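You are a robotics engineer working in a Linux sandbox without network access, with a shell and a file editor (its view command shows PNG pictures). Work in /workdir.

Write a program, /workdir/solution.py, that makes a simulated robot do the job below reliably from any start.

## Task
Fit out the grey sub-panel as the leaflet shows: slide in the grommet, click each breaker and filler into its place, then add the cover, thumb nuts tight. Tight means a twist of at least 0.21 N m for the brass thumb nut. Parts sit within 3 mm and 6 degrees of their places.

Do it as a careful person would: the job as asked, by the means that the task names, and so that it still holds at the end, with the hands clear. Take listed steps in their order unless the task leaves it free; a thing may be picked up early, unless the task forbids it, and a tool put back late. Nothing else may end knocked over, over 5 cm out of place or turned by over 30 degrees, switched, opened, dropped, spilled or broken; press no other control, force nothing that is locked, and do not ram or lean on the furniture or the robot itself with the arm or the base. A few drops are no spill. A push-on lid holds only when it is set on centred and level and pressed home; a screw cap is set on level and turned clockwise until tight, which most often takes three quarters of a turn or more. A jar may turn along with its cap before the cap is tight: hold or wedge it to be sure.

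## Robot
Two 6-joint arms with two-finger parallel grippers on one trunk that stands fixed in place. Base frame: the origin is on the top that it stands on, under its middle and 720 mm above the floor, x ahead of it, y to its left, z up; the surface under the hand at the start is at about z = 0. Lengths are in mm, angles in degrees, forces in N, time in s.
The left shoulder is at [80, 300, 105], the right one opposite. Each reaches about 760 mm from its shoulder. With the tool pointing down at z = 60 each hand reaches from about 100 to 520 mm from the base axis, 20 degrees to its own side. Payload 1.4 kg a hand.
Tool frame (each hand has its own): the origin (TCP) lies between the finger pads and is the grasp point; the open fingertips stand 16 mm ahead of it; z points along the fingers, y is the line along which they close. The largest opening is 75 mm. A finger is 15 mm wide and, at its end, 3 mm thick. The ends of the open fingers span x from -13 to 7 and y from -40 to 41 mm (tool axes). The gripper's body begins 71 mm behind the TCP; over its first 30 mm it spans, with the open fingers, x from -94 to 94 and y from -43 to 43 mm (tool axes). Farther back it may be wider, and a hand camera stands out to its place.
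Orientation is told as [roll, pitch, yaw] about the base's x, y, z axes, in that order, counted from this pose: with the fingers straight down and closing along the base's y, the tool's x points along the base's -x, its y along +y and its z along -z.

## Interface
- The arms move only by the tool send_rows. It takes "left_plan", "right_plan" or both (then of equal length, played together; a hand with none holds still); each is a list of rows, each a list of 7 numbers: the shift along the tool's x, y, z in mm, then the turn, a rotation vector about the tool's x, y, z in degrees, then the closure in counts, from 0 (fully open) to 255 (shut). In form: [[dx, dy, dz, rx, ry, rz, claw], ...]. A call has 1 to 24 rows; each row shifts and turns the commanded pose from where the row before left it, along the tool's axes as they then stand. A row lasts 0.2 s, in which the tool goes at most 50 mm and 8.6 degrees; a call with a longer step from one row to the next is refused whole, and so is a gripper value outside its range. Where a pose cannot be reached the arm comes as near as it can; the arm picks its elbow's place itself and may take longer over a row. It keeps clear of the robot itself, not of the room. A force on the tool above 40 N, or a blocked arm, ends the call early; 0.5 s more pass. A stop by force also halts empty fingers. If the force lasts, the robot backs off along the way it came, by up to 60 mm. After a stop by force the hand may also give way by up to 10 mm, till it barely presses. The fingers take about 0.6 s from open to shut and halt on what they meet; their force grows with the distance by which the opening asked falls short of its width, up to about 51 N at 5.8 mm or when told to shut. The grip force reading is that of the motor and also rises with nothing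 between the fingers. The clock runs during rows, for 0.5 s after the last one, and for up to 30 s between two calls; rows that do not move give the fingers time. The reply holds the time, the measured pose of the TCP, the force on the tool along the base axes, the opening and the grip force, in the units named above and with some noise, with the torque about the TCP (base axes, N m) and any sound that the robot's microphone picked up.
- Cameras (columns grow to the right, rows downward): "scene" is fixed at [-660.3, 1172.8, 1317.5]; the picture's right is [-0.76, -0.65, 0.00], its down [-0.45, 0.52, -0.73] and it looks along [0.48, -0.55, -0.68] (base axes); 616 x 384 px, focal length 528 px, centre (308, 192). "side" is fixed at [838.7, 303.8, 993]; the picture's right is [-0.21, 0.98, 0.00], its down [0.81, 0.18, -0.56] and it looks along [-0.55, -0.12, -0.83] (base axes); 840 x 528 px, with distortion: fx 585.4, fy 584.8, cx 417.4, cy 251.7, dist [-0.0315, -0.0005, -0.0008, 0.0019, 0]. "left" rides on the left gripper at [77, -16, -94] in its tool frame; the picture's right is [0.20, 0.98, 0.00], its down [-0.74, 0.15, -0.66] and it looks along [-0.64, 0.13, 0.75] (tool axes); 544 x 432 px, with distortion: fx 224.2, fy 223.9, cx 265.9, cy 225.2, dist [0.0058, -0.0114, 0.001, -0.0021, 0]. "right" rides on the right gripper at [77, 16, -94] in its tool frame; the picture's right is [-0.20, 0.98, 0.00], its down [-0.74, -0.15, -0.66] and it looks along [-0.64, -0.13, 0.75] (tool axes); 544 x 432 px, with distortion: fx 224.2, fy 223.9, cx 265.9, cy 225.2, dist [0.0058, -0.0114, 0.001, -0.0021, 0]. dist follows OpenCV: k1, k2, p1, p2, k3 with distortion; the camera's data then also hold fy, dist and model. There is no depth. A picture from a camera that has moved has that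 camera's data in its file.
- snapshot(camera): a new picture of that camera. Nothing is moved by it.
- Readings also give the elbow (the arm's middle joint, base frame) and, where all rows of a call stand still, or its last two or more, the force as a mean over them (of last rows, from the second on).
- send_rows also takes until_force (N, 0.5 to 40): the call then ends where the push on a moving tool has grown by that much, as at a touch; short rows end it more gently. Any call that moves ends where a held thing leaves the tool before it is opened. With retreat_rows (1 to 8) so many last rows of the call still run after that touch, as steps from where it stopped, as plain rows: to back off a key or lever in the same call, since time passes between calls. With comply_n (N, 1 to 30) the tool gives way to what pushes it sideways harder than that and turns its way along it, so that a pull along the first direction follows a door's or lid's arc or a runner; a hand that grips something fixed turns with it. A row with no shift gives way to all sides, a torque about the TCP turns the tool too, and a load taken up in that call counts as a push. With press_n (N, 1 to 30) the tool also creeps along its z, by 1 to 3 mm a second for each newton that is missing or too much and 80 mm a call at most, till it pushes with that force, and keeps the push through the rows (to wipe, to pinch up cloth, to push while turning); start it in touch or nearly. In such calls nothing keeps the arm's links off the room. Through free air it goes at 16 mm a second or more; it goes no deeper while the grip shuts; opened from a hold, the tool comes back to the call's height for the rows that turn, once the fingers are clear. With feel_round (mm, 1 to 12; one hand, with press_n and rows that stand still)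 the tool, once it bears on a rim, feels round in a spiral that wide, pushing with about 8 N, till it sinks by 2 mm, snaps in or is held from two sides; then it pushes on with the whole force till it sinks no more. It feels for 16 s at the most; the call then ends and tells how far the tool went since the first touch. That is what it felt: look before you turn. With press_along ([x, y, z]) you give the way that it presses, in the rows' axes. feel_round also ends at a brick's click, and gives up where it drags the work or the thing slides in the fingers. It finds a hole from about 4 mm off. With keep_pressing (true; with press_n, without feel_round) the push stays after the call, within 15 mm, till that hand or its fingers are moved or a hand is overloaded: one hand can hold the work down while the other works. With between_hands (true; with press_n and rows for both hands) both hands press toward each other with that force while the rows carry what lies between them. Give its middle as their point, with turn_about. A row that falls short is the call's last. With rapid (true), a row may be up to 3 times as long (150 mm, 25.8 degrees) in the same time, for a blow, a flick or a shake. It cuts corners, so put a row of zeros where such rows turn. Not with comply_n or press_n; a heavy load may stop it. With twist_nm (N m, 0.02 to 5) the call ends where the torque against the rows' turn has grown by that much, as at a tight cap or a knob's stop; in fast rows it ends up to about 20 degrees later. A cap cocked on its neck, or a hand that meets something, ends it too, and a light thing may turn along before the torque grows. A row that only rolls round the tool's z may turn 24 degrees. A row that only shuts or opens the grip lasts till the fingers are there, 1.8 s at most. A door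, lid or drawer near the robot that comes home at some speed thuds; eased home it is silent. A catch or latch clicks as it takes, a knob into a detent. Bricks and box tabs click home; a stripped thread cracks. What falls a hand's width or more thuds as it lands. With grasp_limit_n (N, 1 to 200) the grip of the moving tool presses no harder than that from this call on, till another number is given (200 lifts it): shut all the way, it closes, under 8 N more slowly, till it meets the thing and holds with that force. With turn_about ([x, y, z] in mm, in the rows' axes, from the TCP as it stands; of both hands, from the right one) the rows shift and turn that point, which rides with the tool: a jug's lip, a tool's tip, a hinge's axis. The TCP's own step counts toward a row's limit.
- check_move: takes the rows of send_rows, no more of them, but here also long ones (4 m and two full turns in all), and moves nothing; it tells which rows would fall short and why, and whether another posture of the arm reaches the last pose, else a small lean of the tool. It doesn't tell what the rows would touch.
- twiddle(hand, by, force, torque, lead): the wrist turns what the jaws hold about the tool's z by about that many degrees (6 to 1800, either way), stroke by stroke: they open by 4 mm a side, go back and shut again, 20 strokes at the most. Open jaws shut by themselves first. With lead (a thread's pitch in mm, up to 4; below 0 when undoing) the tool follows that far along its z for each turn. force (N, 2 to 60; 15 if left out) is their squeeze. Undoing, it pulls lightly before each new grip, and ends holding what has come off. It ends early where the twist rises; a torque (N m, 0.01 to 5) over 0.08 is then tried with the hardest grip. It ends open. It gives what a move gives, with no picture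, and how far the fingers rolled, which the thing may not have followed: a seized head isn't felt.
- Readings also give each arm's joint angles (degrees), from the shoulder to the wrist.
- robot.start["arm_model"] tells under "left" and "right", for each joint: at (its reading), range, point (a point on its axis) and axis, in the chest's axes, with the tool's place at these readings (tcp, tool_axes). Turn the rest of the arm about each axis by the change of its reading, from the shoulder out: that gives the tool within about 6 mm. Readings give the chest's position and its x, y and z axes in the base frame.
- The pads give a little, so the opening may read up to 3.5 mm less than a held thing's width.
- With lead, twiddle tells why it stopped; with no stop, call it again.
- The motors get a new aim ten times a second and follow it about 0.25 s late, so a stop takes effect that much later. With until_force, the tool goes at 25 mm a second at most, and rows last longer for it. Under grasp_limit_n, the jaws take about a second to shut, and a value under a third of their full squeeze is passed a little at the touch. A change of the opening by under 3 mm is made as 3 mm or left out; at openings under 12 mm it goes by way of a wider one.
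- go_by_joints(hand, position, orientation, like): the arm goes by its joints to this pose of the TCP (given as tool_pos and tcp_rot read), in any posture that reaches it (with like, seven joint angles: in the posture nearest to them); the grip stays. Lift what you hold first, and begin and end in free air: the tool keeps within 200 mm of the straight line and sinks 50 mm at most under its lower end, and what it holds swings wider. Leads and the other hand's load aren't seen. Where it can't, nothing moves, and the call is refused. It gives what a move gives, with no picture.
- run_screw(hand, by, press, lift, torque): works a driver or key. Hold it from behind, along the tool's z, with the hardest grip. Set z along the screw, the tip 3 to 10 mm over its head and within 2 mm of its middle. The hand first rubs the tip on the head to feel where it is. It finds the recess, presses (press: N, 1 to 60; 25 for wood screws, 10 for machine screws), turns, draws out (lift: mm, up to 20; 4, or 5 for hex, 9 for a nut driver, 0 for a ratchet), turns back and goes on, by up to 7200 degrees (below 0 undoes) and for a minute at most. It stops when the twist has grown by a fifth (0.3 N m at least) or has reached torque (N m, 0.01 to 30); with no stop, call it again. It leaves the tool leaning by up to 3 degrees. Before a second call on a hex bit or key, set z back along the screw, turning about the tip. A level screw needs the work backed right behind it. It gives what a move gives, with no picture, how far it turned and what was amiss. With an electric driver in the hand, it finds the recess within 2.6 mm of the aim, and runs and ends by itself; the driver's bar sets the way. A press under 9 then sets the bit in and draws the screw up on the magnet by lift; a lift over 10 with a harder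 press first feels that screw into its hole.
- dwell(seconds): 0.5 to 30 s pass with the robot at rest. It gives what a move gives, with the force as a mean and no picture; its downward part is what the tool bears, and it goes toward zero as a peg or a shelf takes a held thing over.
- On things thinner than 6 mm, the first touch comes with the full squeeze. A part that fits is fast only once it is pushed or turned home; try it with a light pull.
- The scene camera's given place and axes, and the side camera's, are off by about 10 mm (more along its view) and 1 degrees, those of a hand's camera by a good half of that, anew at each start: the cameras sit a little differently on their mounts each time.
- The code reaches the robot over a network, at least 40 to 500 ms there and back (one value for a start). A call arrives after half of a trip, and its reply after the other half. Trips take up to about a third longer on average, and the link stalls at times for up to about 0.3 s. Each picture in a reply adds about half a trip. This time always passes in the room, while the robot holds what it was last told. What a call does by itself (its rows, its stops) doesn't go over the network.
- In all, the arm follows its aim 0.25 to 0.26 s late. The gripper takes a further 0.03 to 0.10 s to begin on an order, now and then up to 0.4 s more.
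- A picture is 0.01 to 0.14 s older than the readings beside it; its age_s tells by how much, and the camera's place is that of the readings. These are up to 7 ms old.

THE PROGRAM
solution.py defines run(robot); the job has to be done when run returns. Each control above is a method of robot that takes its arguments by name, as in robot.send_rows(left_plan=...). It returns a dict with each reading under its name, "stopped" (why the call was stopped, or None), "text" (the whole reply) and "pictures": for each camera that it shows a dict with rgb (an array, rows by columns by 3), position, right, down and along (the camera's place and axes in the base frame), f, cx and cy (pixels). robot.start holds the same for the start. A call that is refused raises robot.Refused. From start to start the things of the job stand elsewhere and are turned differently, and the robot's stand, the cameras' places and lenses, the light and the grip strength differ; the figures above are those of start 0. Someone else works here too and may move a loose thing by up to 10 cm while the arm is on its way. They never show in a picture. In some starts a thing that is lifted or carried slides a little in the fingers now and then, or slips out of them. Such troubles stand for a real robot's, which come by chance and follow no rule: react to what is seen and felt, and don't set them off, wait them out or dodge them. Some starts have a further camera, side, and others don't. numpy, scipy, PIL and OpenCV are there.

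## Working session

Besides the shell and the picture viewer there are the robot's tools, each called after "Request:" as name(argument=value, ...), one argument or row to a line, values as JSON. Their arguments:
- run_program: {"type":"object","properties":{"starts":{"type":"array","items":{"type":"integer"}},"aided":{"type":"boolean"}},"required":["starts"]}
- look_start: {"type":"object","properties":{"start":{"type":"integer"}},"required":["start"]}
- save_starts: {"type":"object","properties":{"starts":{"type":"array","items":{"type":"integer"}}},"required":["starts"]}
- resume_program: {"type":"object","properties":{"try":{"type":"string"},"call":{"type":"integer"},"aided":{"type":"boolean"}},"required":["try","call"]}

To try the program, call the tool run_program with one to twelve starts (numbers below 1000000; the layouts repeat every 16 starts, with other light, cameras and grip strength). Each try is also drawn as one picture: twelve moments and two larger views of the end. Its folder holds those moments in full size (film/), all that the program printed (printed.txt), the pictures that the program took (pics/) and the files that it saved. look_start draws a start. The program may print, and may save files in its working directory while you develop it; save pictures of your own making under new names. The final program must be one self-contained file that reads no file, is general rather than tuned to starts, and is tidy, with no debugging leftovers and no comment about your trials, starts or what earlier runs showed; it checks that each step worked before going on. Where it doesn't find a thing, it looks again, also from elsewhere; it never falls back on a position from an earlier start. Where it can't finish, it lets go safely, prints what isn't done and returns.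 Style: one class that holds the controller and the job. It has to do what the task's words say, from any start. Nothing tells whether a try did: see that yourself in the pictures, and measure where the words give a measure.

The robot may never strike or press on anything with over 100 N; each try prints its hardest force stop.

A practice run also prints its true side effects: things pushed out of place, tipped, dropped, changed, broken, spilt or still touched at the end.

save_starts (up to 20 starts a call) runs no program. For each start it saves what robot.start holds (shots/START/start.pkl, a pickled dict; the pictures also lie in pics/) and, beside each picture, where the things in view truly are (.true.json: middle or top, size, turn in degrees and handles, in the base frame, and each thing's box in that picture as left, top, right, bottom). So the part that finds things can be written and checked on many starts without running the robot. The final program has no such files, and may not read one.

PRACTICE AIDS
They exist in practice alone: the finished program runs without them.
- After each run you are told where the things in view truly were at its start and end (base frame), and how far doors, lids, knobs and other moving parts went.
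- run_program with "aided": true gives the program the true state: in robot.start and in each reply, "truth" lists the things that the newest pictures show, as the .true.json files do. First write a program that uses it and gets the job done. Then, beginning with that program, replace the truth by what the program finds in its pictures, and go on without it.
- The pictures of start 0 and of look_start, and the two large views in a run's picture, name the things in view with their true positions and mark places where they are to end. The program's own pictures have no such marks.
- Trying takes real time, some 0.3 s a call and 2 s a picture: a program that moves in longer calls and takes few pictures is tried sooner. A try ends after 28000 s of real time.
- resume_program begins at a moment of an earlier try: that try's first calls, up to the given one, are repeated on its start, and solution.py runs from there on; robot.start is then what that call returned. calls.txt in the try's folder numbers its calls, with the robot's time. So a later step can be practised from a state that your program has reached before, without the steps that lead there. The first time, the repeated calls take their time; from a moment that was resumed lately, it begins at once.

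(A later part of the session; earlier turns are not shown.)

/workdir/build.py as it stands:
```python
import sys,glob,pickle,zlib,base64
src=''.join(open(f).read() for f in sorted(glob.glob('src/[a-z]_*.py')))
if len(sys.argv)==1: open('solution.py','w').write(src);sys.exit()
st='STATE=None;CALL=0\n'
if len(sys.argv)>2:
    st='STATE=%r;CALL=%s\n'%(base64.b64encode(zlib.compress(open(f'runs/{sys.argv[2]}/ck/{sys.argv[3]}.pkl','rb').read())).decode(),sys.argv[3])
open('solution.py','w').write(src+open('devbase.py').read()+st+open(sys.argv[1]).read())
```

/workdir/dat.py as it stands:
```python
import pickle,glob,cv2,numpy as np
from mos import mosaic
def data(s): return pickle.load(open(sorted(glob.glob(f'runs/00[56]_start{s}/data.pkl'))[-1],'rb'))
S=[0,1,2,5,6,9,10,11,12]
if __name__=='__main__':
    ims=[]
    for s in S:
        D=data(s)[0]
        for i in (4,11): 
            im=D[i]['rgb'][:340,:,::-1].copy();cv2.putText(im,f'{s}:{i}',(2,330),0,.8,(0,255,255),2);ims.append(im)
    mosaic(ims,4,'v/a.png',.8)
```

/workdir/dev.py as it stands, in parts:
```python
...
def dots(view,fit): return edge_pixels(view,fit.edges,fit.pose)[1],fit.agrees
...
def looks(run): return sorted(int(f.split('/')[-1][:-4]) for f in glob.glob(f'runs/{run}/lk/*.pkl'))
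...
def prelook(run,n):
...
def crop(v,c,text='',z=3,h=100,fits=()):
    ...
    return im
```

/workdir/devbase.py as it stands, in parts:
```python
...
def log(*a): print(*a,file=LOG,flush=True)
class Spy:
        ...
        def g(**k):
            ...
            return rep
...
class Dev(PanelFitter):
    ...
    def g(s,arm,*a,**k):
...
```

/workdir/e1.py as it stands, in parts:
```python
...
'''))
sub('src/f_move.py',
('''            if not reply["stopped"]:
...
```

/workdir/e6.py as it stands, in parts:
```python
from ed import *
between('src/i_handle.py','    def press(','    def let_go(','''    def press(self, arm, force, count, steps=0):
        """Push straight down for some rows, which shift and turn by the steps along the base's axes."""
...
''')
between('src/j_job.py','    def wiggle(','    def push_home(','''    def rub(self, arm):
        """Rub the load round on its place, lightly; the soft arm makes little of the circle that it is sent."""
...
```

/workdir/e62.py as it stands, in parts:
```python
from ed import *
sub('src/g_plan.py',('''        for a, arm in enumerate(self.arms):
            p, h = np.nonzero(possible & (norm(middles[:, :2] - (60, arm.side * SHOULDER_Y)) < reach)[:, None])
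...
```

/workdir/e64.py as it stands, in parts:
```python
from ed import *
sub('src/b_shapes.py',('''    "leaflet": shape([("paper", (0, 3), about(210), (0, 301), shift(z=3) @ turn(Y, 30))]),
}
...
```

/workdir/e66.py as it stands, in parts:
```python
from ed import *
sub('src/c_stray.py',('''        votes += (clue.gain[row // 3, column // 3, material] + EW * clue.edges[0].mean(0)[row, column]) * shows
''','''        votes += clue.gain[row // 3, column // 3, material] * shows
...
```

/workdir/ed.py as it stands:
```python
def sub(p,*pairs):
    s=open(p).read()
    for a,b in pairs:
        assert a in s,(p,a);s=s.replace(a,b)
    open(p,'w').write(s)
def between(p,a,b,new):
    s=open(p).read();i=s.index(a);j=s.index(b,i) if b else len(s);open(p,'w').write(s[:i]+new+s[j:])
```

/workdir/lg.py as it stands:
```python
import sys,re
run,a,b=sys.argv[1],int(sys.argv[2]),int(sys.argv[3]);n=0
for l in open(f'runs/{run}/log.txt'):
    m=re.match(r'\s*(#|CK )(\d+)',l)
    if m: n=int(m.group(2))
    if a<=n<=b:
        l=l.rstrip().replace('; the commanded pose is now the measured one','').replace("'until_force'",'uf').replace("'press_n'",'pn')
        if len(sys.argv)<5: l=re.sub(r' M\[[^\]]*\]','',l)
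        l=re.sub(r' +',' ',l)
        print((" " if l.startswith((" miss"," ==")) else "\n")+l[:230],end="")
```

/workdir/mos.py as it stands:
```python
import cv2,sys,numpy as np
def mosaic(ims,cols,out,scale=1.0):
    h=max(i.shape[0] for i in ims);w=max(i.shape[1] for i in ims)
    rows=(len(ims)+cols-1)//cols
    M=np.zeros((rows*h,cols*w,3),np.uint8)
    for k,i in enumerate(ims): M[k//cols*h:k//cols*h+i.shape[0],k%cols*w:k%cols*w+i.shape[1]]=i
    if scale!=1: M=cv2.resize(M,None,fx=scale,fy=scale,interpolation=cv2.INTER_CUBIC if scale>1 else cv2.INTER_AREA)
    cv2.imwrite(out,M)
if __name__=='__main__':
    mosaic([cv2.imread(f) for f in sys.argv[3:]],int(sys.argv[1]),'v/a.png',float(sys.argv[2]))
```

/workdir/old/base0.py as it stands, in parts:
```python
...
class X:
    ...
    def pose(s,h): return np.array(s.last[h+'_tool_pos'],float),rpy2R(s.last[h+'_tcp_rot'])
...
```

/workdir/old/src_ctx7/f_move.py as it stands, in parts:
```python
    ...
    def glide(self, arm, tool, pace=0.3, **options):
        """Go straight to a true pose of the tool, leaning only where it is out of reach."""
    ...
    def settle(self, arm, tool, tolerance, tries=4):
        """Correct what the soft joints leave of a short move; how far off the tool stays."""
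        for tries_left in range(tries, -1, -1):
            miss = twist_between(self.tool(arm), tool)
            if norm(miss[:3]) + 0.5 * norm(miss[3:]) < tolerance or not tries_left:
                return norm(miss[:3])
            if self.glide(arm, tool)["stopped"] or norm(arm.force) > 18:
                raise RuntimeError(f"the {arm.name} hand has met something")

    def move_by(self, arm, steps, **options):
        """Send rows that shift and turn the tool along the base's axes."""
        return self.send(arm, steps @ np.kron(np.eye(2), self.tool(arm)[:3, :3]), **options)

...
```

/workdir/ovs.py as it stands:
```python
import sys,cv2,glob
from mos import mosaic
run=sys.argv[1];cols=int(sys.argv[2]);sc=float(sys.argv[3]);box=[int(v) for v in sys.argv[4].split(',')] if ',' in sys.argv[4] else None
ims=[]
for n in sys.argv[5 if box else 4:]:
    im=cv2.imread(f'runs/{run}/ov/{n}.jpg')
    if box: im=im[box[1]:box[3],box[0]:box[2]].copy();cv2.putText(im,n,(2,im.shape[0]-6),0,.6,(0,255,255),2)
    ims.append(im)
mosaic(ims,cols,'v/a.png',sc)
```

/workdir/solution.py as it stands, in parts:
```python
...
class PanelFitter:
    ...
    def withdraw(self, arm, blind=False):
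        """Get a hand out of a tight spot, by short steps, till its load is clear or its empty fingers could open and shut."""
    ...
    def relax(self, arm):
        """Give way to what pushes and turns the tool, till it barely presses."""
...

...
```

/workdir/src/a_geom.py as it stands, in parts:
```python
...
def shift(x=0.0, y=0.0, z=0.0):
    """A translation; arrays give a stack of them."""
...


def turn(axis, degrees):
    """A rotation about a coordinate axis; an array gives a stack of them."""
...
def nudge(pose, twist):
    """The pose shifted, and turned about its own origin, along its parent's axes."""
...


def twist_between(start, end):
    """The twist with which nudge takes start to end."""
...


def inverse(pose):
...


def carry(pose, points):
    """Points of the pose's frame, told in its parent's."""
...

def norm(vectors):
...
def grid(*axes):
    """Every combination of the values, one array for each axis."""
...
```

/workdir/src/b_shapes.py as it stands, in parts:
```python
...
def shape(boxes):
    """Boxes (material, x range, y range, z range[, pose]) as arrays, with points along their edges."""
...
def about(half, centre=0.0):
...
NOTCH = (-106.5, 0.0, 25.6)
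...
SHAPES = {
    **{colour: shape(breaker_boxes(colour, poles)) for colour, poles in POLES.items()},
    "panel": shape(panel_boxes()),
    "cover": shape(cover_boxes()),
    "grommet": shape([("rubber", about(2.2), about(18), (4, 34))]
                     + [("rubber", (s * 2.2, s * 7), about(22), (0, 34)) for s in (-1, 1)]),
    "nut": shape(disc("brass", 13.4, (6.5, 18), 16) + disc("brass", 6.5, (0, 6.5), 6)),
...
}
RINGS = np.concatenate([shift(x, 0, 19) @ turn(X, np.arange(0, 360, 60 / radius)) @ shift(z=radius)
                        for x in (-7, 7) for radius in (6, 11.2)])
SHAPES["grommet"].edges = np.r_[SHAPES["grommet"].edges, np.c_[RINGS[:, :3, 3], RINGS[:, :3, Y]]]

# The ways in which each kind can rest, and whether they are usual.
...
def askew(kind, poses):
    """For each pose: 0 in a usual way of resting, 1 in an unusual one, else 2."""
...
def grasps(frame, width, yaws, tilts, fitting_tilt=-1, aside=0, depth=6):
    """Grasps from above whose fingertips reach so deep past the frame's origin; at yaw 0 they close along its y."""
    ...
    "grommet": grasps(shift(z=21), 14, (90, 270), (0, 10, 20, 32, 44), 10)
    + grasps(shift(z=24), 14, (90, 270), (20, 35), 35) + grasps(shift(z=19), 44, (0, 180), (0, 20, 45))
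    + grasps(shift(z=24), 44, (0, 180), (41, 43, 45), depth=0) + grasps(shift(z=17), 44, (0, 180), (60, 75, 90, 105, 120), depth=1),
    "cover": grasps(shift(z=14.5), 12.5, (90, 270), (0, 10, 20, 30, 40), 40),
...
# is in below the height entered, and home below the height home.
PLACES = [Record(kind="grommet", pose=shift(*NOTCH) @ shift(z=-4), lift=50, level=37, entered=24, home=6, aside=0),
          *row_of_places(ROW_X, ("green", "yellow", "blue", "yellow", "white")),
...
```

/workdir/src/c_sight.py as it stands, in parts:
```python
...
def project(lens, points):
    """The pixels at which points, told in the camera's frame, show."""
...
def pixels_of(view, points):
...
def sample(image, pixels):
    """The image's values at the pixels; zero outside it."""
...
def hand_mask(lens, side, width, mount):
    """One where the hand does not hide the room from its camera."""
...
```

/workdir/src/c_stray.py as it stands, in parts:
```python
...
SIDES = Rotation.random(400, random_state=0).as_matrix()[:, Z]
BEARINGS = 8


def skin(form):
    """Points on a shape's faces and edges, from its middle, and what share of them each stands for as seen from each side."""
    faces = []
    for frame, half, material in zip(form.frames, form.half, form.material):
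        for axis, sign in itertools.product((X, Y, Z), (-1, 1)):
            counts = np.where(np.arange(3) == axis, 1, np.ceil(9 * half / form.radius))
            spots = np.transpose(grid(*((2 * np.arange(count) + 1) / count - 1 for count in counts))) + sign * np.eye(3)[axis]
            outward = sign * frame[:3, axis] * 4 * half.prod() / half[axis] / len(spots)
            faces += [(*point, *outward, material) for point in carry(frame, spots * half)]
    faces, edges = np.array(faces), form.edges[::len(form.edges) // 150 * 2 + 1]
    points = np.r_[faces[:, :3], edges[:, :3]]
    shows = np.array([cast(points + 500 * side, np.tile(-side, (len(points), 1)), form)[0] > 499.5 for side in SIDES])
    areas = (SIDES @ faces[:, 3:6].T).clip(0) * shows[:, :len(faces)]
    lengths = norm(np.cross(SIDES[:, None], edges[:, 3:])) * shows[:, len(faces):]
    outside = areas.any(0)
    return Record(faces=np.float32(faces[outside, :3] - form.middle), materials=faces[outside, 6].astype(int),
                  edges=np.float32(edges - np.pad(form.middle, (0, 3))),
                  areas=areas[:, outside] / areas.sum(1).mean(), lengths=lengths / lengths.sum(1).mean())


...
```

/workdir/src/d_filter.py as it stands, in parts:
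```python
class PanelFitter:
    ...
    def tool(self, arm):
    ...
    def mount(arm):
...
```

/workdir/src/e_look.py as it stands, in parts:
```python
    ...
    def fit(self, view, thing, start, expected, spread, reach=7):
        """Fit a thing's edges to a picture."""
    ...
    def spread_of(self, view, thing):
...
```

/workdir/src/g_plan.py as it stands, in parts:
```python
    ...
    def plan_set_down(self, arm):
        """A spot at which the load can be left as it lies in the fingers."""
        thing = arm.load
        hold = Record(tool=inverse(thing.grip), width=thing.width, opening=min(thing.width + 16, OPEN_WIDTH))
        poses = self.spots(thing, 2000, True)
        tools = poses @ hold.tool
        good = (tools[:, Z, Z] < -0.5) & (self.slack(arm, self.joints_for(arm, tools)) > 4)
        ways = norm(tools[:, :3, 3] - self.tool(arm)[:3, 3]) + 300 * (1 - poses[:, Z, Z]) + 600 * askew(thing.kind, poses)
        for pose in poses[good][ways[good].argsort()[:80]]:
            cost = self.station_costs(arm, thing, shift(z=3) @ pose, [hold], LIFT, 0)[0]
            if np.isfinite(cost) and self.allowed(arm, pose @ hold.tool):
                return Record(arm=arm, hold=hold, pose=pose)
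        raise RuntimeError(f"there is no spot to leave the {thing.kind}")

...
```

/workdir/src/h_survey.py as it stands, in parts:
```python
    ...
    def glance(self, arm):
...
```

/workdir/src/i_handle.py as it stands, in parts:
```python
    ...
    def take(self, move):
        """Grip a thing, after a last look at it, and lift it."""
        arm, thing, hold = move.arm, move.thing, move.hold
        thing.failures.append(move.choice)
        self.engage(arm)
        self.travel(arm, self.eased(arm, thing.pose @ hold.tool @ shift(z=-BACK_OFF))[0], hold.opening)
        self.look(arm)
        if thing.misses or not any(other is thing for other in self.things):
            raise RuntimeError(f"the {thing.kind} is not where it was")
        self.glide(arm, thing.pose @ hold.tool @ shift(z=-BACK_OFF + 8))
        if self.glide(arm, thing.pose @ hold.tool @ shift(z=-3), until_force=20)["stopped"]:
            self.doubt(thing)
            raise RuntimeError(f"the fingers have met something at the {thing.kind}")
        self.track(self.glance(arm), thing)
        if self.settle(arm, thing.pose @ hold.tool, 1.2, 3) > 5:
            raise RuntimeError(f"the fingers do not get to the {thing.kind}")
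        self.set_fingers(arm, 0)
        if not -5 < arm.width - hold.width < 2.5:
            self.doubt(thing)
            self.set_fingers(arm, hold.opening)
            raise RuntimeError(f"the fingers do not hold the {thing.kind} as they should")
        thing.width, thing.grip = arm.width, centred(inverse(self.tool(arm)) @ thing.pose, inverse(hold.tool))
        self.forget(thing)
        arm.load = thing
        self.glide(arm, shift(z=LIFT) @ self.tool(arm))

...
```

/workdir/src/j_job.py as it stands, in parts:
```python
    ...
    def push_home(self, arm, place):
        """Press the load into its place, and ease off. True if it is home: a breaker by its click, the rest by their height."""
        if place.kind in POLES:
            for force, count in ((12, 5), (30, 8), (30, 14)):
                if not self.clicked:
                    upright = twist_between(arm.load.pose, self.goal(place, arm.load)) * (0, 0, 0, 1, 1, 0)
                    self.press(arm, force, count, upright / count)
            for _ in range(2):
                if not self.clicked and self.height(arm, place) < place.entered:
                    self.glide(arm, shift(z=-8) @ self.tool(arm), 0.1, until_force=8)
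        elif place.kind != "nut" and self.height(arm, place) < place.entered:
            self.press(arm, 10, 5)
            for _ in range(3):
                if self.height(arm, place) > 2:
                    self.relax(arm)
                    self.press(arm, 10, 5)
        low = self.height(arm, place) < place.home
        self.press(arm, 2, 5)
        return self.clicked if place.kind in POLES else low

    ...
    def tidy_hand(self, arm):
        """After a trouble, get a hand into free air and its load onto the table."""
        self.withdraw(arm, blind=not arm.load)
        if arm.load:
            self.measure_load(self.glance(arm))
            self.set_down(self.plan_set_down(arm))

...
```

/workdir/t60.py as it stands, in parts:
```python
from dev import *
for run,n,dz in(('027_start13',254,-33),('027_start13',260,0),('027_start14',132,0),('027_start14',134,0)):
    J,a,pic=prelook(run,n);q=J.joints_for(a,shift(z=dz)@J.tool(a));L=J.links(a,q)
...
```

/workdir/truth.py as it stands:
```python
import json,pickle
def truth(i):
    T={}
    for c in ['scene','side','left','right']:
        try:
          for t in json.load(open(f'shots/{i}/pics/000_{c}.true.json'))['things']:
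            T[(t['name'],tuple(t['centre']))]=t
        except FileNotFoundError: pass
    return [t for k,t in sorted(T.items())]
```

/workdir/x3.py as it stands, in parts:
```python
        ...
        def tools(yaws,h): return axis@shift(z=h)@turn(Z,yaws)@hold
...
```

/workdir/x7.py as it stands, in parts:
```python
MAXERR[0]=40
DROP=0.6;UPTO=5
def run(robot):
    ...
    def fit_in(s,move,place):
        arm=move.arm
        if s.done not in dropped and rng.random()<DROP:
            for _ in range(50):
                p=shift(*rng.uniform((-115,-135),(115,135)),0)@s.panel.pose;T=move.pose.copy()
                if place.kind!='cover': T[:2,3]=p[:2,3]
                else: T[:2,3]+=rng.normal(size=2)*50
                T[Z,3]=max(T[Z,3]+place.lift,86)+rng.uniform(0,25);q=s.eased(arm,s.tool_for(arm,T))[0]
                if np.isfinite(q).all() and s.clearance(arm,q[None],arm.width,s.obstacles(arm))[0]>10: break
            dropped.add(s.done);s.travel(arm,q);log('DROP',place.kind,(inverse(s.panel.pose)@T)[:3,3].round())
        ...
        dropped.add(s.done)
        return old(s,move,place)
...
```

View /workdir/v/a.png

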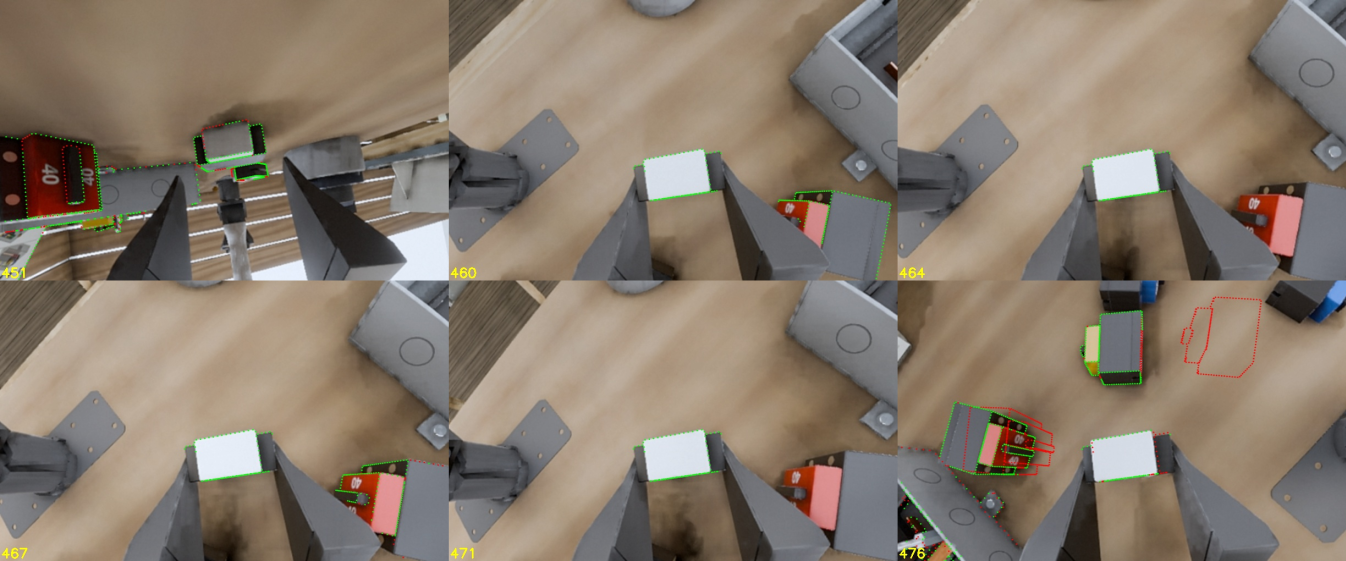

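```bash
cd /workdir && cat > e67.py <<'EOF'
from ed import *
sub('src/j_job.py',('''        self.withdraw(arm, blind=not arm.load)
''','''        self.relax(arm)
        self.withdraw(arm, blind=True)
'''))
sub('src/g_plan.py',('''        """A spot at which the load can be left as it lies in the fingers."""''','''        """A spot, a little away from here, at which the load can be left as it lies in the fingers."""'''),
('''        ways = norm(tools[:, :3, 3] - self.tool(arm)[:3, 3]) + 300 * (1 - poses[:, Z, Z]) + 600 * askew(thing.kind, poses)
''','''        ways = np.abs(norm(tools[:, :3, 3] - self.tool(arm)[:3, 3]) - 160) + 300 * (1 - poses[:, Z, Z]) + 600 * askew(thing.kind, poses)
'''))
EOF
python3 e67.py; python3 lg.py 030_start111 74 96 | cut -c1-230;  python3 lg.py 030_start104 66 86 | cut -c1-230; python3 ovs.py 030_start111 3 0.55 81 87 $(ls runs/030_start111/ov | sed 's/.jpg//' | sort -n | awk '$1>87' | head -4)
```

```text
 #74 r 10 t167 F[-0.8, 0.0, -1.3] w75.0
 #75 look r blu46:0.74/1.2 blu60:0.92/0.8 yel31:0.71/1.0
 #76 r 7 t169 F[-1.1, 1.0, 0.0] w75.0
 #77 look r blu46:0.67/1.5 gre47:0.69/0.9 yel28:0.89/0.5 yel31:0.71/0.5 blu61:0.84/0.7
CK 77 advance 0 grommet missing [] t169 cpu 26
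TAKE grommet58 left tilt 0 w 14 at [163. 526. 0. 0. 0. 22.] -> [221. 135. 22. 0. 0. 178.] last True cost 9
 #78 r 14 t174 F[1.1, -1.3, 1.2] w75.0
 #79 l 3 t175 F[-0.1, 0.3, -1.1] w35.9 stopped in row 3 (left hand): the arm was blocked
 #80 l 6 t177 F[0.3, 1.4, 1.2] w35.9
 #81 look l gro58:0.42/2.7! nut57:0.79/5.9 nut52:0.63/6.8 gro62:0.47/2.1 gro63:0.60/3.6 gro64:0.49/2.5!
ERR the grommet is not where it was
CK 81 tidy t177 cpu 26
 #82 l 3 {uf: 25} t180 F[0.5, -0.9, 0.0] w35.9  miss [ 0.2 0.5 -1.7 -0.2 0.3 0.3]
CK 82 advance 0 grommet missing ['grommet'] t180 cpu 26
 #83 l 4 t182 F[0.2, 2.0, 1.9] w75.0
 #84 look l gro63:0.54/5.1 nut57:0.56/1.8 nut52:0.71/5.3
TAKE grommet63 left tilt 0 w 14 at [164. 520. 0. 0. 0. 23.] -> [221. 136. 22. 0. 0. 178.] last True cost 9
 #85 l 3 t184 F[0.0, -0.4, 0.5] w35.9
 #86 l 4 t185 F[-0.2, 0.1, 0.4] w35.9
 #87 look l gro63:0.59/1.6! nut57:0.83/3.3 nut52:0.66/5.6 gro65:0.60/1.7
ERR the grommet is not where it was
CK 87 tidy t185 cpu 27
 #88 l 3 {uf: 25} t188 F[0.1, -0.1, -0.8] w35.9  miss [ 0.4 0.1 -2. -0.1 -0. 0.4]
CK 88 advance 0 grommet missing ['grommet'] t188 cpu 27
 #89 l 7 t190 F[-0.9, -0.7, -1.0] w75.0
 #90 look l gro65:0.57/0.7 nut57:0.81/3.6 cov51:0.78/7.3
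TAKE grommet65 left tilt 0 w 14 at [ 163. 518. 0. 0. 0. -157.] -> [221. 136. 22. 0. 0. -2.] last True cost 9
 #91 l 3 t192 F[-0.1, 0.1, 0.3] w35.9
 #92 l 8 t194 F[0.1, 0.4, 0.5] w35.9
 #93 look l gro65:0.61/0.2 nut57:0.81/1.5 nut52:0.61/2.7
 #94 l 2 t196 F[-0.4, 0.2, 0.8] w35.9  miss [ 1.6 2.4 -0.9 0.3 -0.2 0.3]
 #95 l 5 {uf: 20} t198 F[-0.6, -1.6, -0.1] w35.9  miss [-0.7 0.2 -0.4 -0.2 0.2 0.1]
 #96 look l gro65:0.57/0.5!

 #66 look l pan1:0.72/1.1 yel5:0.79/0.2 nut33:0.87/0.4 lea4:1.00/2.7
 #67 l 24 t158 F[-0.4, -0.2, -0.3] w75.1
 #68 l 9 t160 F[-0.2, -1.4, -1.7] w75.1
 #69 look l nut60:0.89/2.0 gro56:0.74/1.8
CK 69 advance 0 grommet missing [] t160 cpu 18
TAKE grommet56 left tilt 0 w 14 at [389. 638. 0. 0. 0. 48.] -> [202. 136. 22. 0. 0. 180.] last True cost 10
 #70 l 3 t162 F[-0.1, -1.3, -1.0] w35.9
 #71 l 8 t165 F[-3.6, -3.7, -1.0] w35.9
 #72 look l gro56:0.43/0.5! cov38:0.81/0.9 gro61:0.48/3.0
ERR the grommet is not where it was
CK 72 tidy t165 cpu 19
 #73 l 4 {uf: 25} t167 F[-0.2, -0.5, -0.4] w35.9  miss [ 0.6 0.6 0.8 2.3 -2.1 0.1]
CK 73 advance 0 grommet missing ['grommet'] t167 cpu 19
 #74 l 6 t169 F[0.9, 1.3, 0.6] w75.1
 #75 look l gro61:0.61/1.2 cov38:0.83/0.7
TAKE grommet61 left tilt 0 w 14 at [ 389. 636. 0. 0. 0. -136.] -> [202. 136. 22. 0. 0. 180.] last True cost 10
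 #76 l 3 t171 F[-0.2, -0.2, -0.2] w35.9
 #77 l 24 t177 F[-1.7, -2.0, -1.1] w35.9
 #78 l 7 t179 F[-0.3, -0.1, 0.6] w35.9
 #79 look l gro61:0.36/2.1! cov38:0.77/0.4 gro63:0.72/0.6
ERR the grommet is not where it was
CK 79 tidy t179 cpu 19
 #80 l 4 {uf: 25} t181 F[-0.8, -1.2, 0.1] w35.9  miss [ 0. -0.2 -1.9 2.2 -1.8 -0.2]
CK 80 advance 0 grommet missing ['grommet'] t181 cpu 19
 #81 l 4 t183 F[1.5, 1.5, 1.0] w75.1
 #82 look l gro63:0.78/0.3 cov38:0.74/0.3
TAKE grommet63 left tilt 0 w 14 at [389. 638. 0. 0. 0. 50.] -> [202. 136. 22. 0. 0. 180.] last True cost 10
 #83 l 3 t185 F[1.1, 0.7, 0.5] w35.9
 #84 l 24 t190 F[-2.0, -1.9, -1.0] w35.9
 #85 l 3 t192 F[-0.3, -0.4, -0.9] w35.9
 #86 look l gro63:0.69/1.0 cov38:0.78/0.4
```

View /workdir/v/a.png

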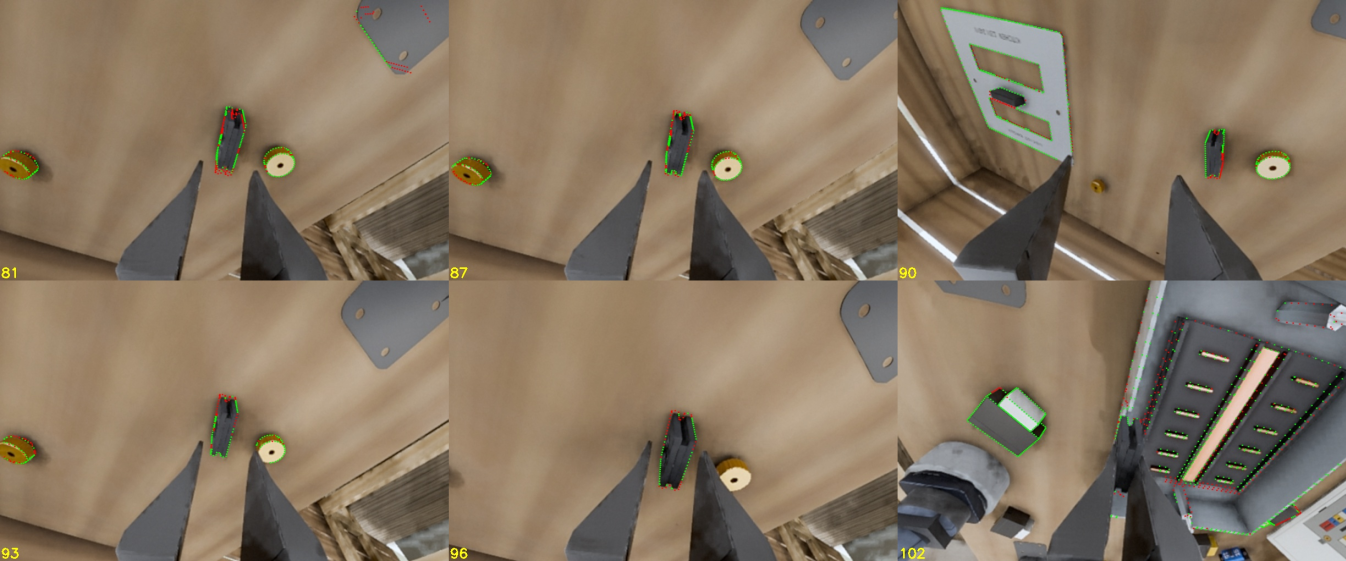

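```bash
cd /workdir && export OMP_NUM_THREADS=1 OPENBLAS_NUM_THREADS=1 && cat > t69.py <<'EOF'
from dev import *
rows=[[],[]]
for run,n in (('030_start111',81),('030_start111',96),('030_start104',72),('030_start104',79),('030_start104',86)):
    J,arm,pic=prelook(run,n);v=J.glance(arm);t=[t for t in J.things if t.kind=='grommet'][0]
    f=J.fit(v,t,t.pose,t.pose,J.spread_of(v,t));u=pixels_of(v,carry(f.pose,t.shape.middle[None]))[0]
    rows[0].append(crop(v,u,'%d %.2f %.2f'%(n,f.share,f.support),3,130,[dots(v,f)]));v.rgb=v.rgb*2;rows[1].append(crop(v,u,'',3,130))
cv2.imwrite('v/a.png',np.vstack([np.hstack(r) for r in rows]))
EOF
python3 t69.py
```

```text
(no output)
```

View /workdir/v/a.png

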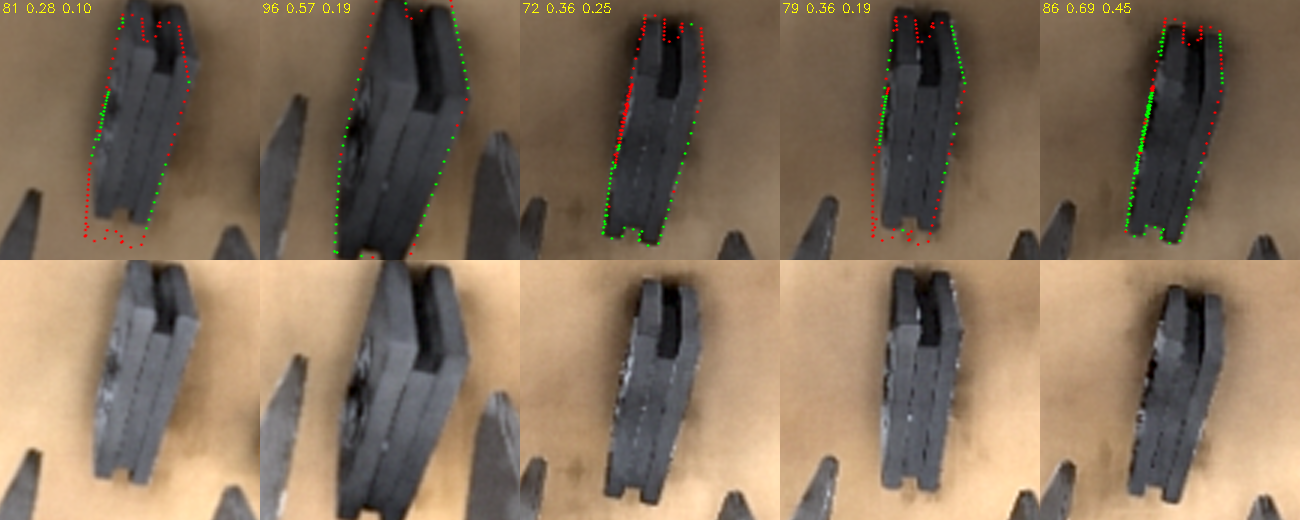

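```bash
cd /workdir && export OMP_NUM_THREADS=1 OPENBLAS_NUM_THREADS=1 && cat > e68.py <<'EOF'
from ed import *
sub('src/b_shapes.py',('''RINGS = np.concatenate([shift(x, 0, 19) @ turn(X, np.arange(0, 360, 60 / radius)) @ shift(z=radius)
                        for x in (-7, 7) for radius in (6, 11.2)])
SHAPES["grommet"].edges = np.r_[SHAPES["grommet"].edges, np.c_[RINGS[:, :3, 3], RINGS[:, :3, Y]]]
''','''
'''))
sub('src/c_stray.py',('''BEARINGS = 8
''','''BEARINGS = 8
GROMMET_RINGS = np.concatenate([shift(x, 0, 19) @ turn(X, np.arange(0, 360, 360 / radius)) @ shift(z=radius)
                                for x in (-7, 7) for radius in (6, 11)])
'''),('''    points = np.r_[faces[:, :3], edges[:, :3]]
''','''    if form is SHAPES["grommet"]:
        edges = np.r_[edges, np.c_[GROMMET_RINGS[:, :3, 3], GROMMET_RINGS[:, :3, Y]]]
    points = np.r_[faces[:, :3], edges[:, :3]]
'''))
EOF
python3 e68.py; grep -A8 "TAKE grommet.* w 14" runs/030_*/log.txt | grep -o "w1[0-9]\.[0-9]" | sort | uniq -c; cat > t70.py <<'EOF'
from dev import *
V=[]
for run in sorted(glob.glob('runs/030_*')):
    run=run[5:];k=0
    for n in looks(run):
        if n>170 or k>5: break
        if n<40: continue
        J,arm,pic=prelook(run,n);g=[t for t in J.things if t.kind=='grommet' and t.sightings>1]
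        if not g: continue
        t=g[0];c=carry(t.pose,t.shape.middle[None]);cam=J.tool(arm)@J.mount(arm)
        if norm(c[0]-cam[:3,3])>200: continue
        v=J.glance(arm)
        if sample(v.clear,pixels_of(v,c))[0]>.5: V.append((J,v,t));k+=1
print(len(V))
def score(a,L,H,g=2.2,d=4):
    form=shape([("rubber", about(g), about(L-d), (d, H))]+ [("rubber", (s * g, s * a), about(L), (0, H)) for s in (-1, 1)]);r=[]
    for J,v,t in V:
        t.shape=form;f=J.fit(v,t,t.pose,t.pose,np.diag(np.square([3,3,1.5,.7,.7,3])))
        if f: r.append((f.share,f.support))
    r=np.array(r);print((a,L,H,g,d),r.mean(0).round(3),np.percentile(r,10,axis=0).round(3),flush=True)
for p in [(7,22,34),(6.5,22,34),(6,22,34),(6.5,21.5,34),(6.5,21,34),(6.5,22,33),(6.5,22,35),(6.5,22,34,1.8),(6.5,22,34,2.2,3)]: score(*p)
EOF
python3 t70.py
```

```text
38
(7, 22, 34, 2.2, 4) [0.75 0.49] [0.66 0.37]
(6.5, 22, 34, 2.2, 4) [0.68 0.4 ] [0.58 0.2 ]
(6, 22, 34, 2.2, 4) [0.53 0.34] [0.4  0.25]
(6.5, 21.5, 34, 2.2, 4) [0.7  0.48] [0.6  0.38]
(6.5, 21, 34, 2.2, 4) [0.7  0.51] [0.57 0.39]
(6.5, 22, 33, 2.2, 4) [0.68 0.47] [0.57 0.34]
(6.5, 22, 35, 2.2, 4) [0.68 0.38] [0.58 0.17]
(6.5, 22, 34, 1.8, 4) [0.66 0.41] [0.55 0.19]
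(6.5, 22, 34, 2.2, 3) [0.67 0.37] [0.58 0.17]
```

```bash
cd /workdir && export OMP_NUM_THREADS=1 OPENBLAS_NUM_THREADS=1 && sed -i 's/^for p in .*/for p in [(7,22,34),(7.3,22,34),(7,21.5,34),(7,21,34),(7,21.5,33.3),(7,21.3,33.5,2.2,3.5),(7,21.5,34,2.6),(7,21.5,34,2.2,5)]: score(*p)/' t70.py && python3 t70.py; python3 lg.py 030_start102 970 984 | cut -c1-250; python3 lg.py 030_start104 392 401 | cut -c1-200;python3 lg.py 030_start98 84 94 | cut -c1-200
```

```text
38
(7, 22, 34, 2.2, 4) [0.75 0.49] [0.66 0.37]
(7.3, 22, 34, 2.2, 4) [0.71 0.54] [0.56 0.36]
(7, 21.5, 34, 2.2, 4) [0.76 0.56] [0.66 0.45]
(7, 21, 34, 2.2, 4) [0.77 0.56] [0.68 0.39]
(7, 21.5, 33.3, 2.2, 4) [0.78 0.6 ] [0.68 0.46]
(7, 21.3, 33.5, 2.2, 3.5) [0.78 0.59] [0.69 0.47]
(7, 21.5, 34, 2.6, 4) [0.74 0.55] [0.64 0.42]
(7, 21.5, 34, 2.2, 5) [0.74 0.53] [0.64 0.43]

 #970 l 5 {uf: 20} t1342 F[0.3, 0.2, 0.3] w74.9  miss [ 0.6 -0.2 -0.1 -0.3 0. 0.1]
 #971 look l blu68:0.98/1.9
 #972 l 2 t1344 F[-0.2, 0.0, 0.1] w74.9  miss [-0. 0. -0.7 0.2 0.1 0.1]
 #973 l 3 t1345 F[-0.2, 0.1, 0.4] w57.5
 #974 l 5 t1347 F[0.1, 0.7, -1.4] w57.5  miss [-0.1 1.6 -8.4 0.9 0.1 0. ]
 #975 l 3 {uf: 25} t1349 F[0.3, -0.9, -1.3] w57.5  miss [-0.1 -1.7 0.7 -0. -0.2 0.1]
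 #976 l 24 t1354 F[0.2, 1.2, -2.2] w57.5 left hand out of reach, approached as far as the arm can: row 20 (row 20: the arm would meet the other arm; short by 3.0 mm and 3.0 degrees)
 #977 l 3 t1355 F[-0.6, 0.7, -0.7] w57.5 left hand out of reach, approached as far as the arm can: row 1 (row 1: the arm would meet the other arm; short by 7.0 mm and 7.0 degrees)
 #978 l 13 t1356 F[-0.3, 1.5, -1.1] w57.5 left hand out of reach, approached as far as the arm can: row 1 (row 1: the arm would meet the other arm; short by 3.0 mm and 4.0 degrees)
 #979 l 20 t1360 F[0.4, 1.0, -0.8] w57.5
ERR the left arm is held up
CK 979 tidy t1360 cpu 85
 #980 l 3 {uf: 25} t1362 F[0.1, -0.2, -1.6] w57.5  miss [-1.7 -0.9 -5.1 0.4 0.1 -0.1]
 #981 l 3 {uf: 25} t1364 F[-0.7, 3.6, -3.1] w57.5  miss [-0.1 0.2 3.3 -0.2 -0. 0. ]
 #982 l 5 {uf: 25} t1366 F[0.7, -1.1, 0.0] w57.5  miss [-0.6 0.3 -3.1 -5.2 -1.4 0. ]
 #984 check every row is in reach
 #983 look l LOAD True 0.38>0.98 [-1.6 0.5 0.8]

 #392 l 24 t693 F[-5.6, 2.6, -3.7] w75.1
 #393 l 8 t695 F[2.1, -2.2, 1.3] w75.1
 #394 look l yel71:0.93/2.2 whi53:0.87/1.7 red3:0.97/0.9
 #395 l 3 t697 F[1.4, -4.8, 1.4] w75.1  miss [-0.1 1.1 -4. 0.6 0.3 0.1]
 #396 l 5 {uf: 20} t699 F[-0.5, 1.2, -0.9] w75.1  miss [ 2.9 -2.9 9.3 -0.8 -0.6 0.4]
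 #397 look l yel71:0.86/3.4
 #398 l 2 t700 F[-3.0, 5.1, -1.0] w75.1  miss [-0.6 0.9 -4.6 -0. 0.1 0.1]
 #399 l 2 t701 F[-0.4, 0.9, 1.0] w75.1  miss [ 2.1 -3.7 6.7 -0.7 -0.5 0. ]
 #400 l 2 t702 F[-2.7, 4.9, -0.7] w75.1  miss [-1.3 2.7 -5.3 0.7 0.6 0.1]
ERR the fingers do not get to the yellow
CK 400 tidy t702 cpu 46
 #401 l 4 {uf: 25} t704 F[-3.0, 3.8, -2.0] w75.1  miss [-0.7 2. -3.4 -2.3 -1.3 -0.1]

 #84 look l cov48:0.93/0.3 nut63:0.73/1.2
CK 84 advance 0 grommet missing [] t224 cpu 27
TAKE grommet58 left tilt 35 w 14 at [411. 765. 0. 0. 0. 151.] -> [299. 549. 0. 0. 0. 94.] last False cost 18
 #85 l 3 t227 F[0.1, 0.0, -0.8] w36.1
 #86 l 17 t232 F[-1.2, -1.0, 0.9] w36.1
 #87 look l gro58:0.75/0.9 nut63:0.74/0.6 nut59:0.59/1.2
 #88 l 2 t234 F[-0.3, -1.5, 0.2] w36.1  miss [-0.3 -0.1 0.5 0.2 -0.1 0. ]
 #89 l 5 {uf: 20} t236 F[-1.4, -1.2, 0.0] w36.1  miss [ 0.8 0.3 -1.1 0.2 -0. -0.1]
 #90 look l gro58:0.75/2.4
 #91 l 2 t239 F[-0.7, -1.4, -0.8] w36.1  miss [ 0.2 -1. 1.2 0.2 0. -0.3]
 #92 l 2 t240 F[0.0, -1.5, 0.0] w36.1  miss [ 1.9 1.4 1.1 -0.1 0.1 0.1]
 #93 l 2 t242 F[0.2, 0.9, 0.0] w36.1  miss [-0.3 -0.4 -5.4 -0.4 0.4 0. ]
ERR the fingers do not get to the grommet
CK 93 tidy t242 cpu 27
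 #94 l 3 {uf: 25} t244 F[0.0, 0.2, -1.2] w36.1  miss [-1.1 -0.1 -1.7 0.1 -0. 0. ]
```

```bash
cd /workdir && export OMP_NUM_THREADS=1 OPENBLAS_NUM_THREADS=1 && cat > e69.py <<'EOF'
from ed import *
sub('src/b_shapes.py',('''shape([("rubber", about(2.2), about(18), (4, 34))]
                     + [("rubber", (s * 2.2, s * 7), about(22), (0, 34)) for s in (-1, 1)]),''','''shape([("rubber", about(2.2), about(17.8), (3.5, 33.5))]
                     + [("rubber", (s * 2.2, s * 7), about(21.4), (0, 33.5)) for s in (-1, 1)]),'''),
('shift(*NOTCH) @ shift(z=-4)','shift(*NOTCH) @ shift(z=-3.5)'),
('grasps(shift(z=19), 44,','grasps(shift(z=19), 43,'),('grasps(shift(z=24), 44,','grasps(shift(z=24), 43,'),('grasps(shift(z=17), 44,','grasps(shift(z=17), 43,'))
sub('src/c_stray.py',('shift(x, 0, 19)','shift(x, 0, 18.5)'))
EOF
python3 e69.py; cat > t71.py <<'EOF'
import re,glob,numpy as np
R=[]
for f in glob.glob('runs/030_*/log.txt'):
    prev=None;call=None
    for l in open(f):
        if l.startswith('     miss'):
            m=np.array(l.split('[')[1].split(']')[0].split(),float)
            if prev is not None and call and call[2]=='2' and '{' not in ' '.join(call[:5]): R.append((*prev[:3],*m[:3]))
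            prev=m
        elif l.startswith('  #'):
            call=l.split()
            if 'look' in l or call[2]!='2': prev=prev if call[2]=='2' else None
R=np.array(R);a,b=R[:,:3],R[:,3:];n=np.linalg.norm(a,axis=1);print(len(R))
for lo,hi in((0.5,1.5),(1.5,2.5),(2.5,4),(4,6),(6,20)):
    k=(n>=lo)&(n<hi);g=1-(a[k]*b[k]).sum(1)/n[k]**2;print(lo,hi,k.sum(),'gain',np.percentile(g,[5,25,50,75,95]).round(2),'left',np.percentile(np.linalg.norm(b[k],axis=1),[50,90,99]).round(1))
EOF
python3 t71.py
```

```text
1096
0.5 1.5 451 gain [-0.15  0.2   0.65  1.2   1.98] left [1.  1.8 3.2]
1.5 2.5 450 gain [0.   0.44 0.86 1.18 1.75] left [1.1 2.2 3.4]
2.5 4 144 gain [0.21 0.62 0.97 1.23 1.68] left [1.4 2.6 4. ]
4 6 29 gain [0.01 0.65 1.03 1.14 1.51] left [1.6 5.3 7.8]
6 20 19 gain [0.06 0.74 0.87 1.06 1.87] left [ 2.8  8.7 16.9]
```

```bash
cd /workdir && export OMP_NUM_THREADS=1 OPENBLAS_NUM_THREADS=1 && cat > e70.py <<'EOF'
from ed import *
between('src/f_move.py','''        """Correct what the soft joints leave of a short move; how far off the tool stays."""''','''    def move_by(''','''        """Correct what the soft joints leave of a short move, by less after an overshoot; how far off the tool stays."""
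        miss = np.zeros(6)
        for tries_left in range(tries, -1, -1):
            before, miss = miss, twist_between(self.tool(arm), tool)
            if norm(miss[:3]) + 0.5 * norm(miss[3:]) < tolerance or not tries_left:
                return norm(miss[:3])
            step = miss * (0.6 if miss @ before < 0 else 1)
            if self.glide(arm, nudge(self.tool(arm), step))["stopped"] or norm(arm.force) > 18:
                raise RuntimeError(f"the {arm.name} hand has met something")

''')
sub('src/i_handle.py',("self.settle(arm, thing.pose @ hold.tool, 1.2, 3) > 5","self.settle(arm, thing.pose @ hold.tool, 1.2, 4) > 5"))
EOF
cat ed.py; python3 e70.py; grep -n "def settle" -A14 src/f_move.py; cat > t72.py <<'EOF'
from dev import *
from mos import mosaic
ims=[]
for run in ['030_start96','027_start1','030_start98','027_start3','027_start4','030_start101','030_start102','030_start103','030_start104','030_start105','027_start10','030_start107','030_start108','030_start109','030_start110','030_start111']:
    best=None
    for n in looks(run)[:130]:
        J,arm,pic=prelook(run,n);g=[t for t in J.things if t.kind=='leaflet' and t.sightings>1]
        if not g: continue
        t=g[0];F=t.pose@shift(z=3)@turn(Y,30);cam=J.tool(arm)@J.mount(arm)
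        P=carry(F,np.transpose(grid([0.],np.linspace(-200,200,7),np.linspace(20,280,5))));loc=carry(inverse(cam),P);u=project(pic,loc)
        mask=hand_mask(pic,arm.side,arm.width,J.mount(arm));s=((sample(mask,u)>.5)&(loc[:,2]>50)).mean()**2*abs(((P-cam[:3,3])@F[:3,0]).mean())/norm(loc).mean()**2
        if best is None or s>best[0]: best=s,pic,cam,F
    s,pic,cam,F=best
    y,z=np.meshgrid(np.arange(210,-210,-1.3),np.arange(300,0,-1.3))
    u=project(pic,carry(inverse(cam)@F,np.c_[0*y.ravel(),y.ravel(),z.ravel()])).reshape(*y.shape,2).astype(np.float32)
    im=cv2.remap(pic['rgb'],u[...,0],u[...,1],cv2.INTER_CUBIC)[...,::-1].copy();cv2.putText(im,run[9:],(2,20),0,.6,(0,0,255),2);ims.append(im)
mosaic(ims,4,'v/a.png',1)
EOF
python3 t72.py
```

```text
def sub(p,*pairs):
    s=open(p).read()
    for a,b in pairs:
        assert a in s,(p,a);s=s.replace(a,b)
    open(p,'w').write(s)
def between(p,a,b,new):
    s=open(p).read();i=s.index(a);j=s.index(b,i) if b else len(s);open(p,'w').write(s[:i]+new+s[j:])
170:    def settle(self, arm, tool, tolerance, tries=4):
171-        """Correct what the soft joints leave of a short move, by less after an overshoot; how far off the tool stays."""
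172-        miss = np.zeros(6)
173-        for tries_left in range(tries, -1, -1):
174-            before, miss = miss, twist_between(self.tool(arm), tool)
175-            if norm(miss[:3]) + 0.5 * norm(miss[3:]) < tolerance or not tries_left:
176-                return norm(miss[:3])
177-            step = miss * (0.6 if miss @ before < 0 else 1)
178-            if self.glide(arm, nudge(self.tool(arm), step))["stopped"] or norm(arm.force) > 18:
179-                raise RuntimeError(f"the {arm.name} hand has met something")
180-
181-    def move_by(self, arm, steps, **options):
182-        """Send rows that shift and turn the tool along the base's axes."""
183-        return self.send(arm, steps @ np.kron(np.eye(2), self.tool(arm)[:3, :3]), **options)
184-
```

View /workdir/v/a.png

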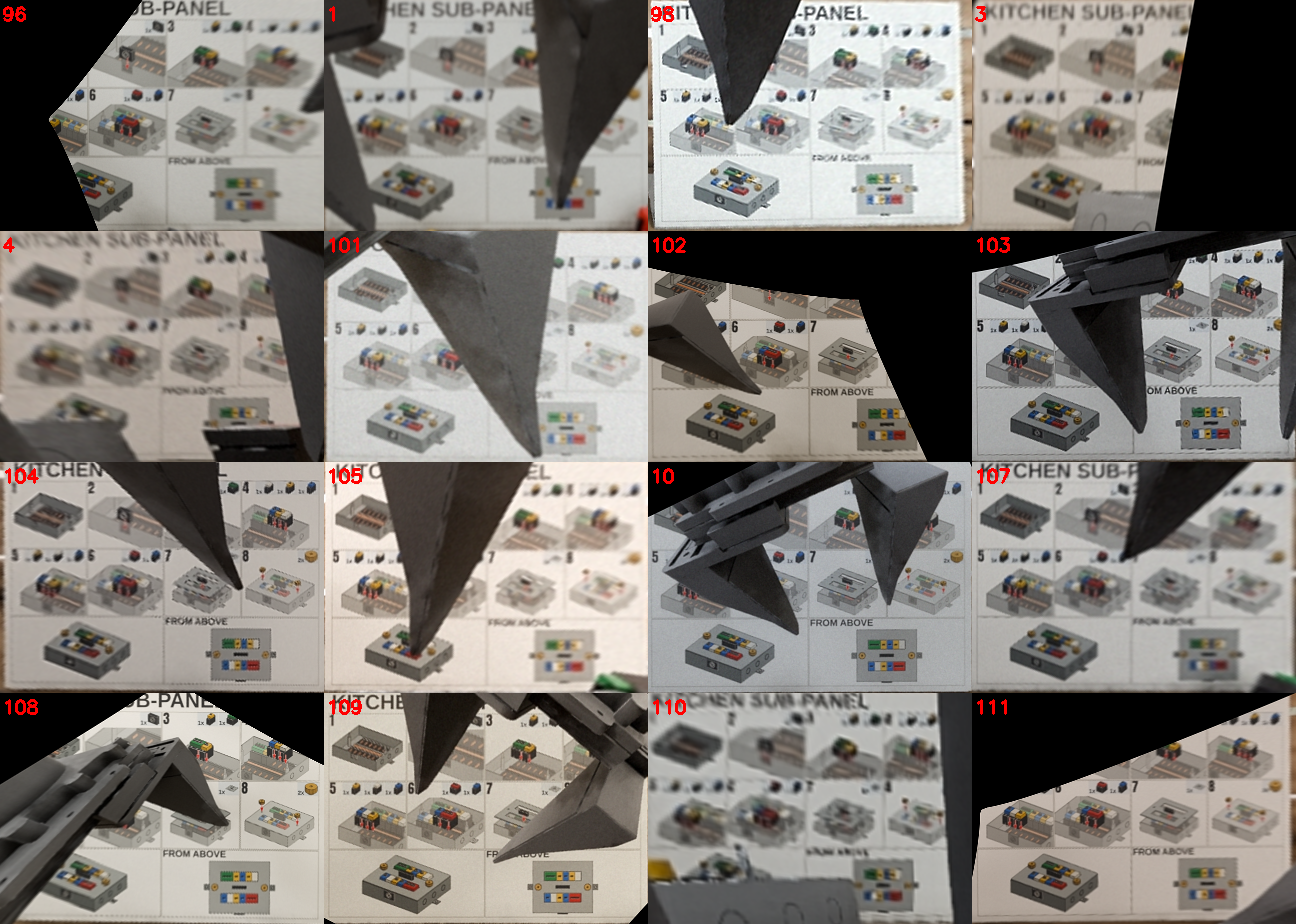

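```bash
cd /workdir && python3 - <<'EOF'
from ed import *
sub('x7.py',("DROP=0.6;UPTO=5","DROP={'grommet':.7,'cover':.8,'nut':.6};UPTO=14"),("rng.random()<DROP:","rng.random()<DROP.get(place.kind,.15):"))
EOF
python3 build.py x7.py && grep -n "^DROP=" solution.py && rm -rf runs/025_* runs/027_start{8,11,13,15,12}
```

```text
2152:DROP={'grommet':.7,'cover':.8,'nut':.6};UPTO=14
```

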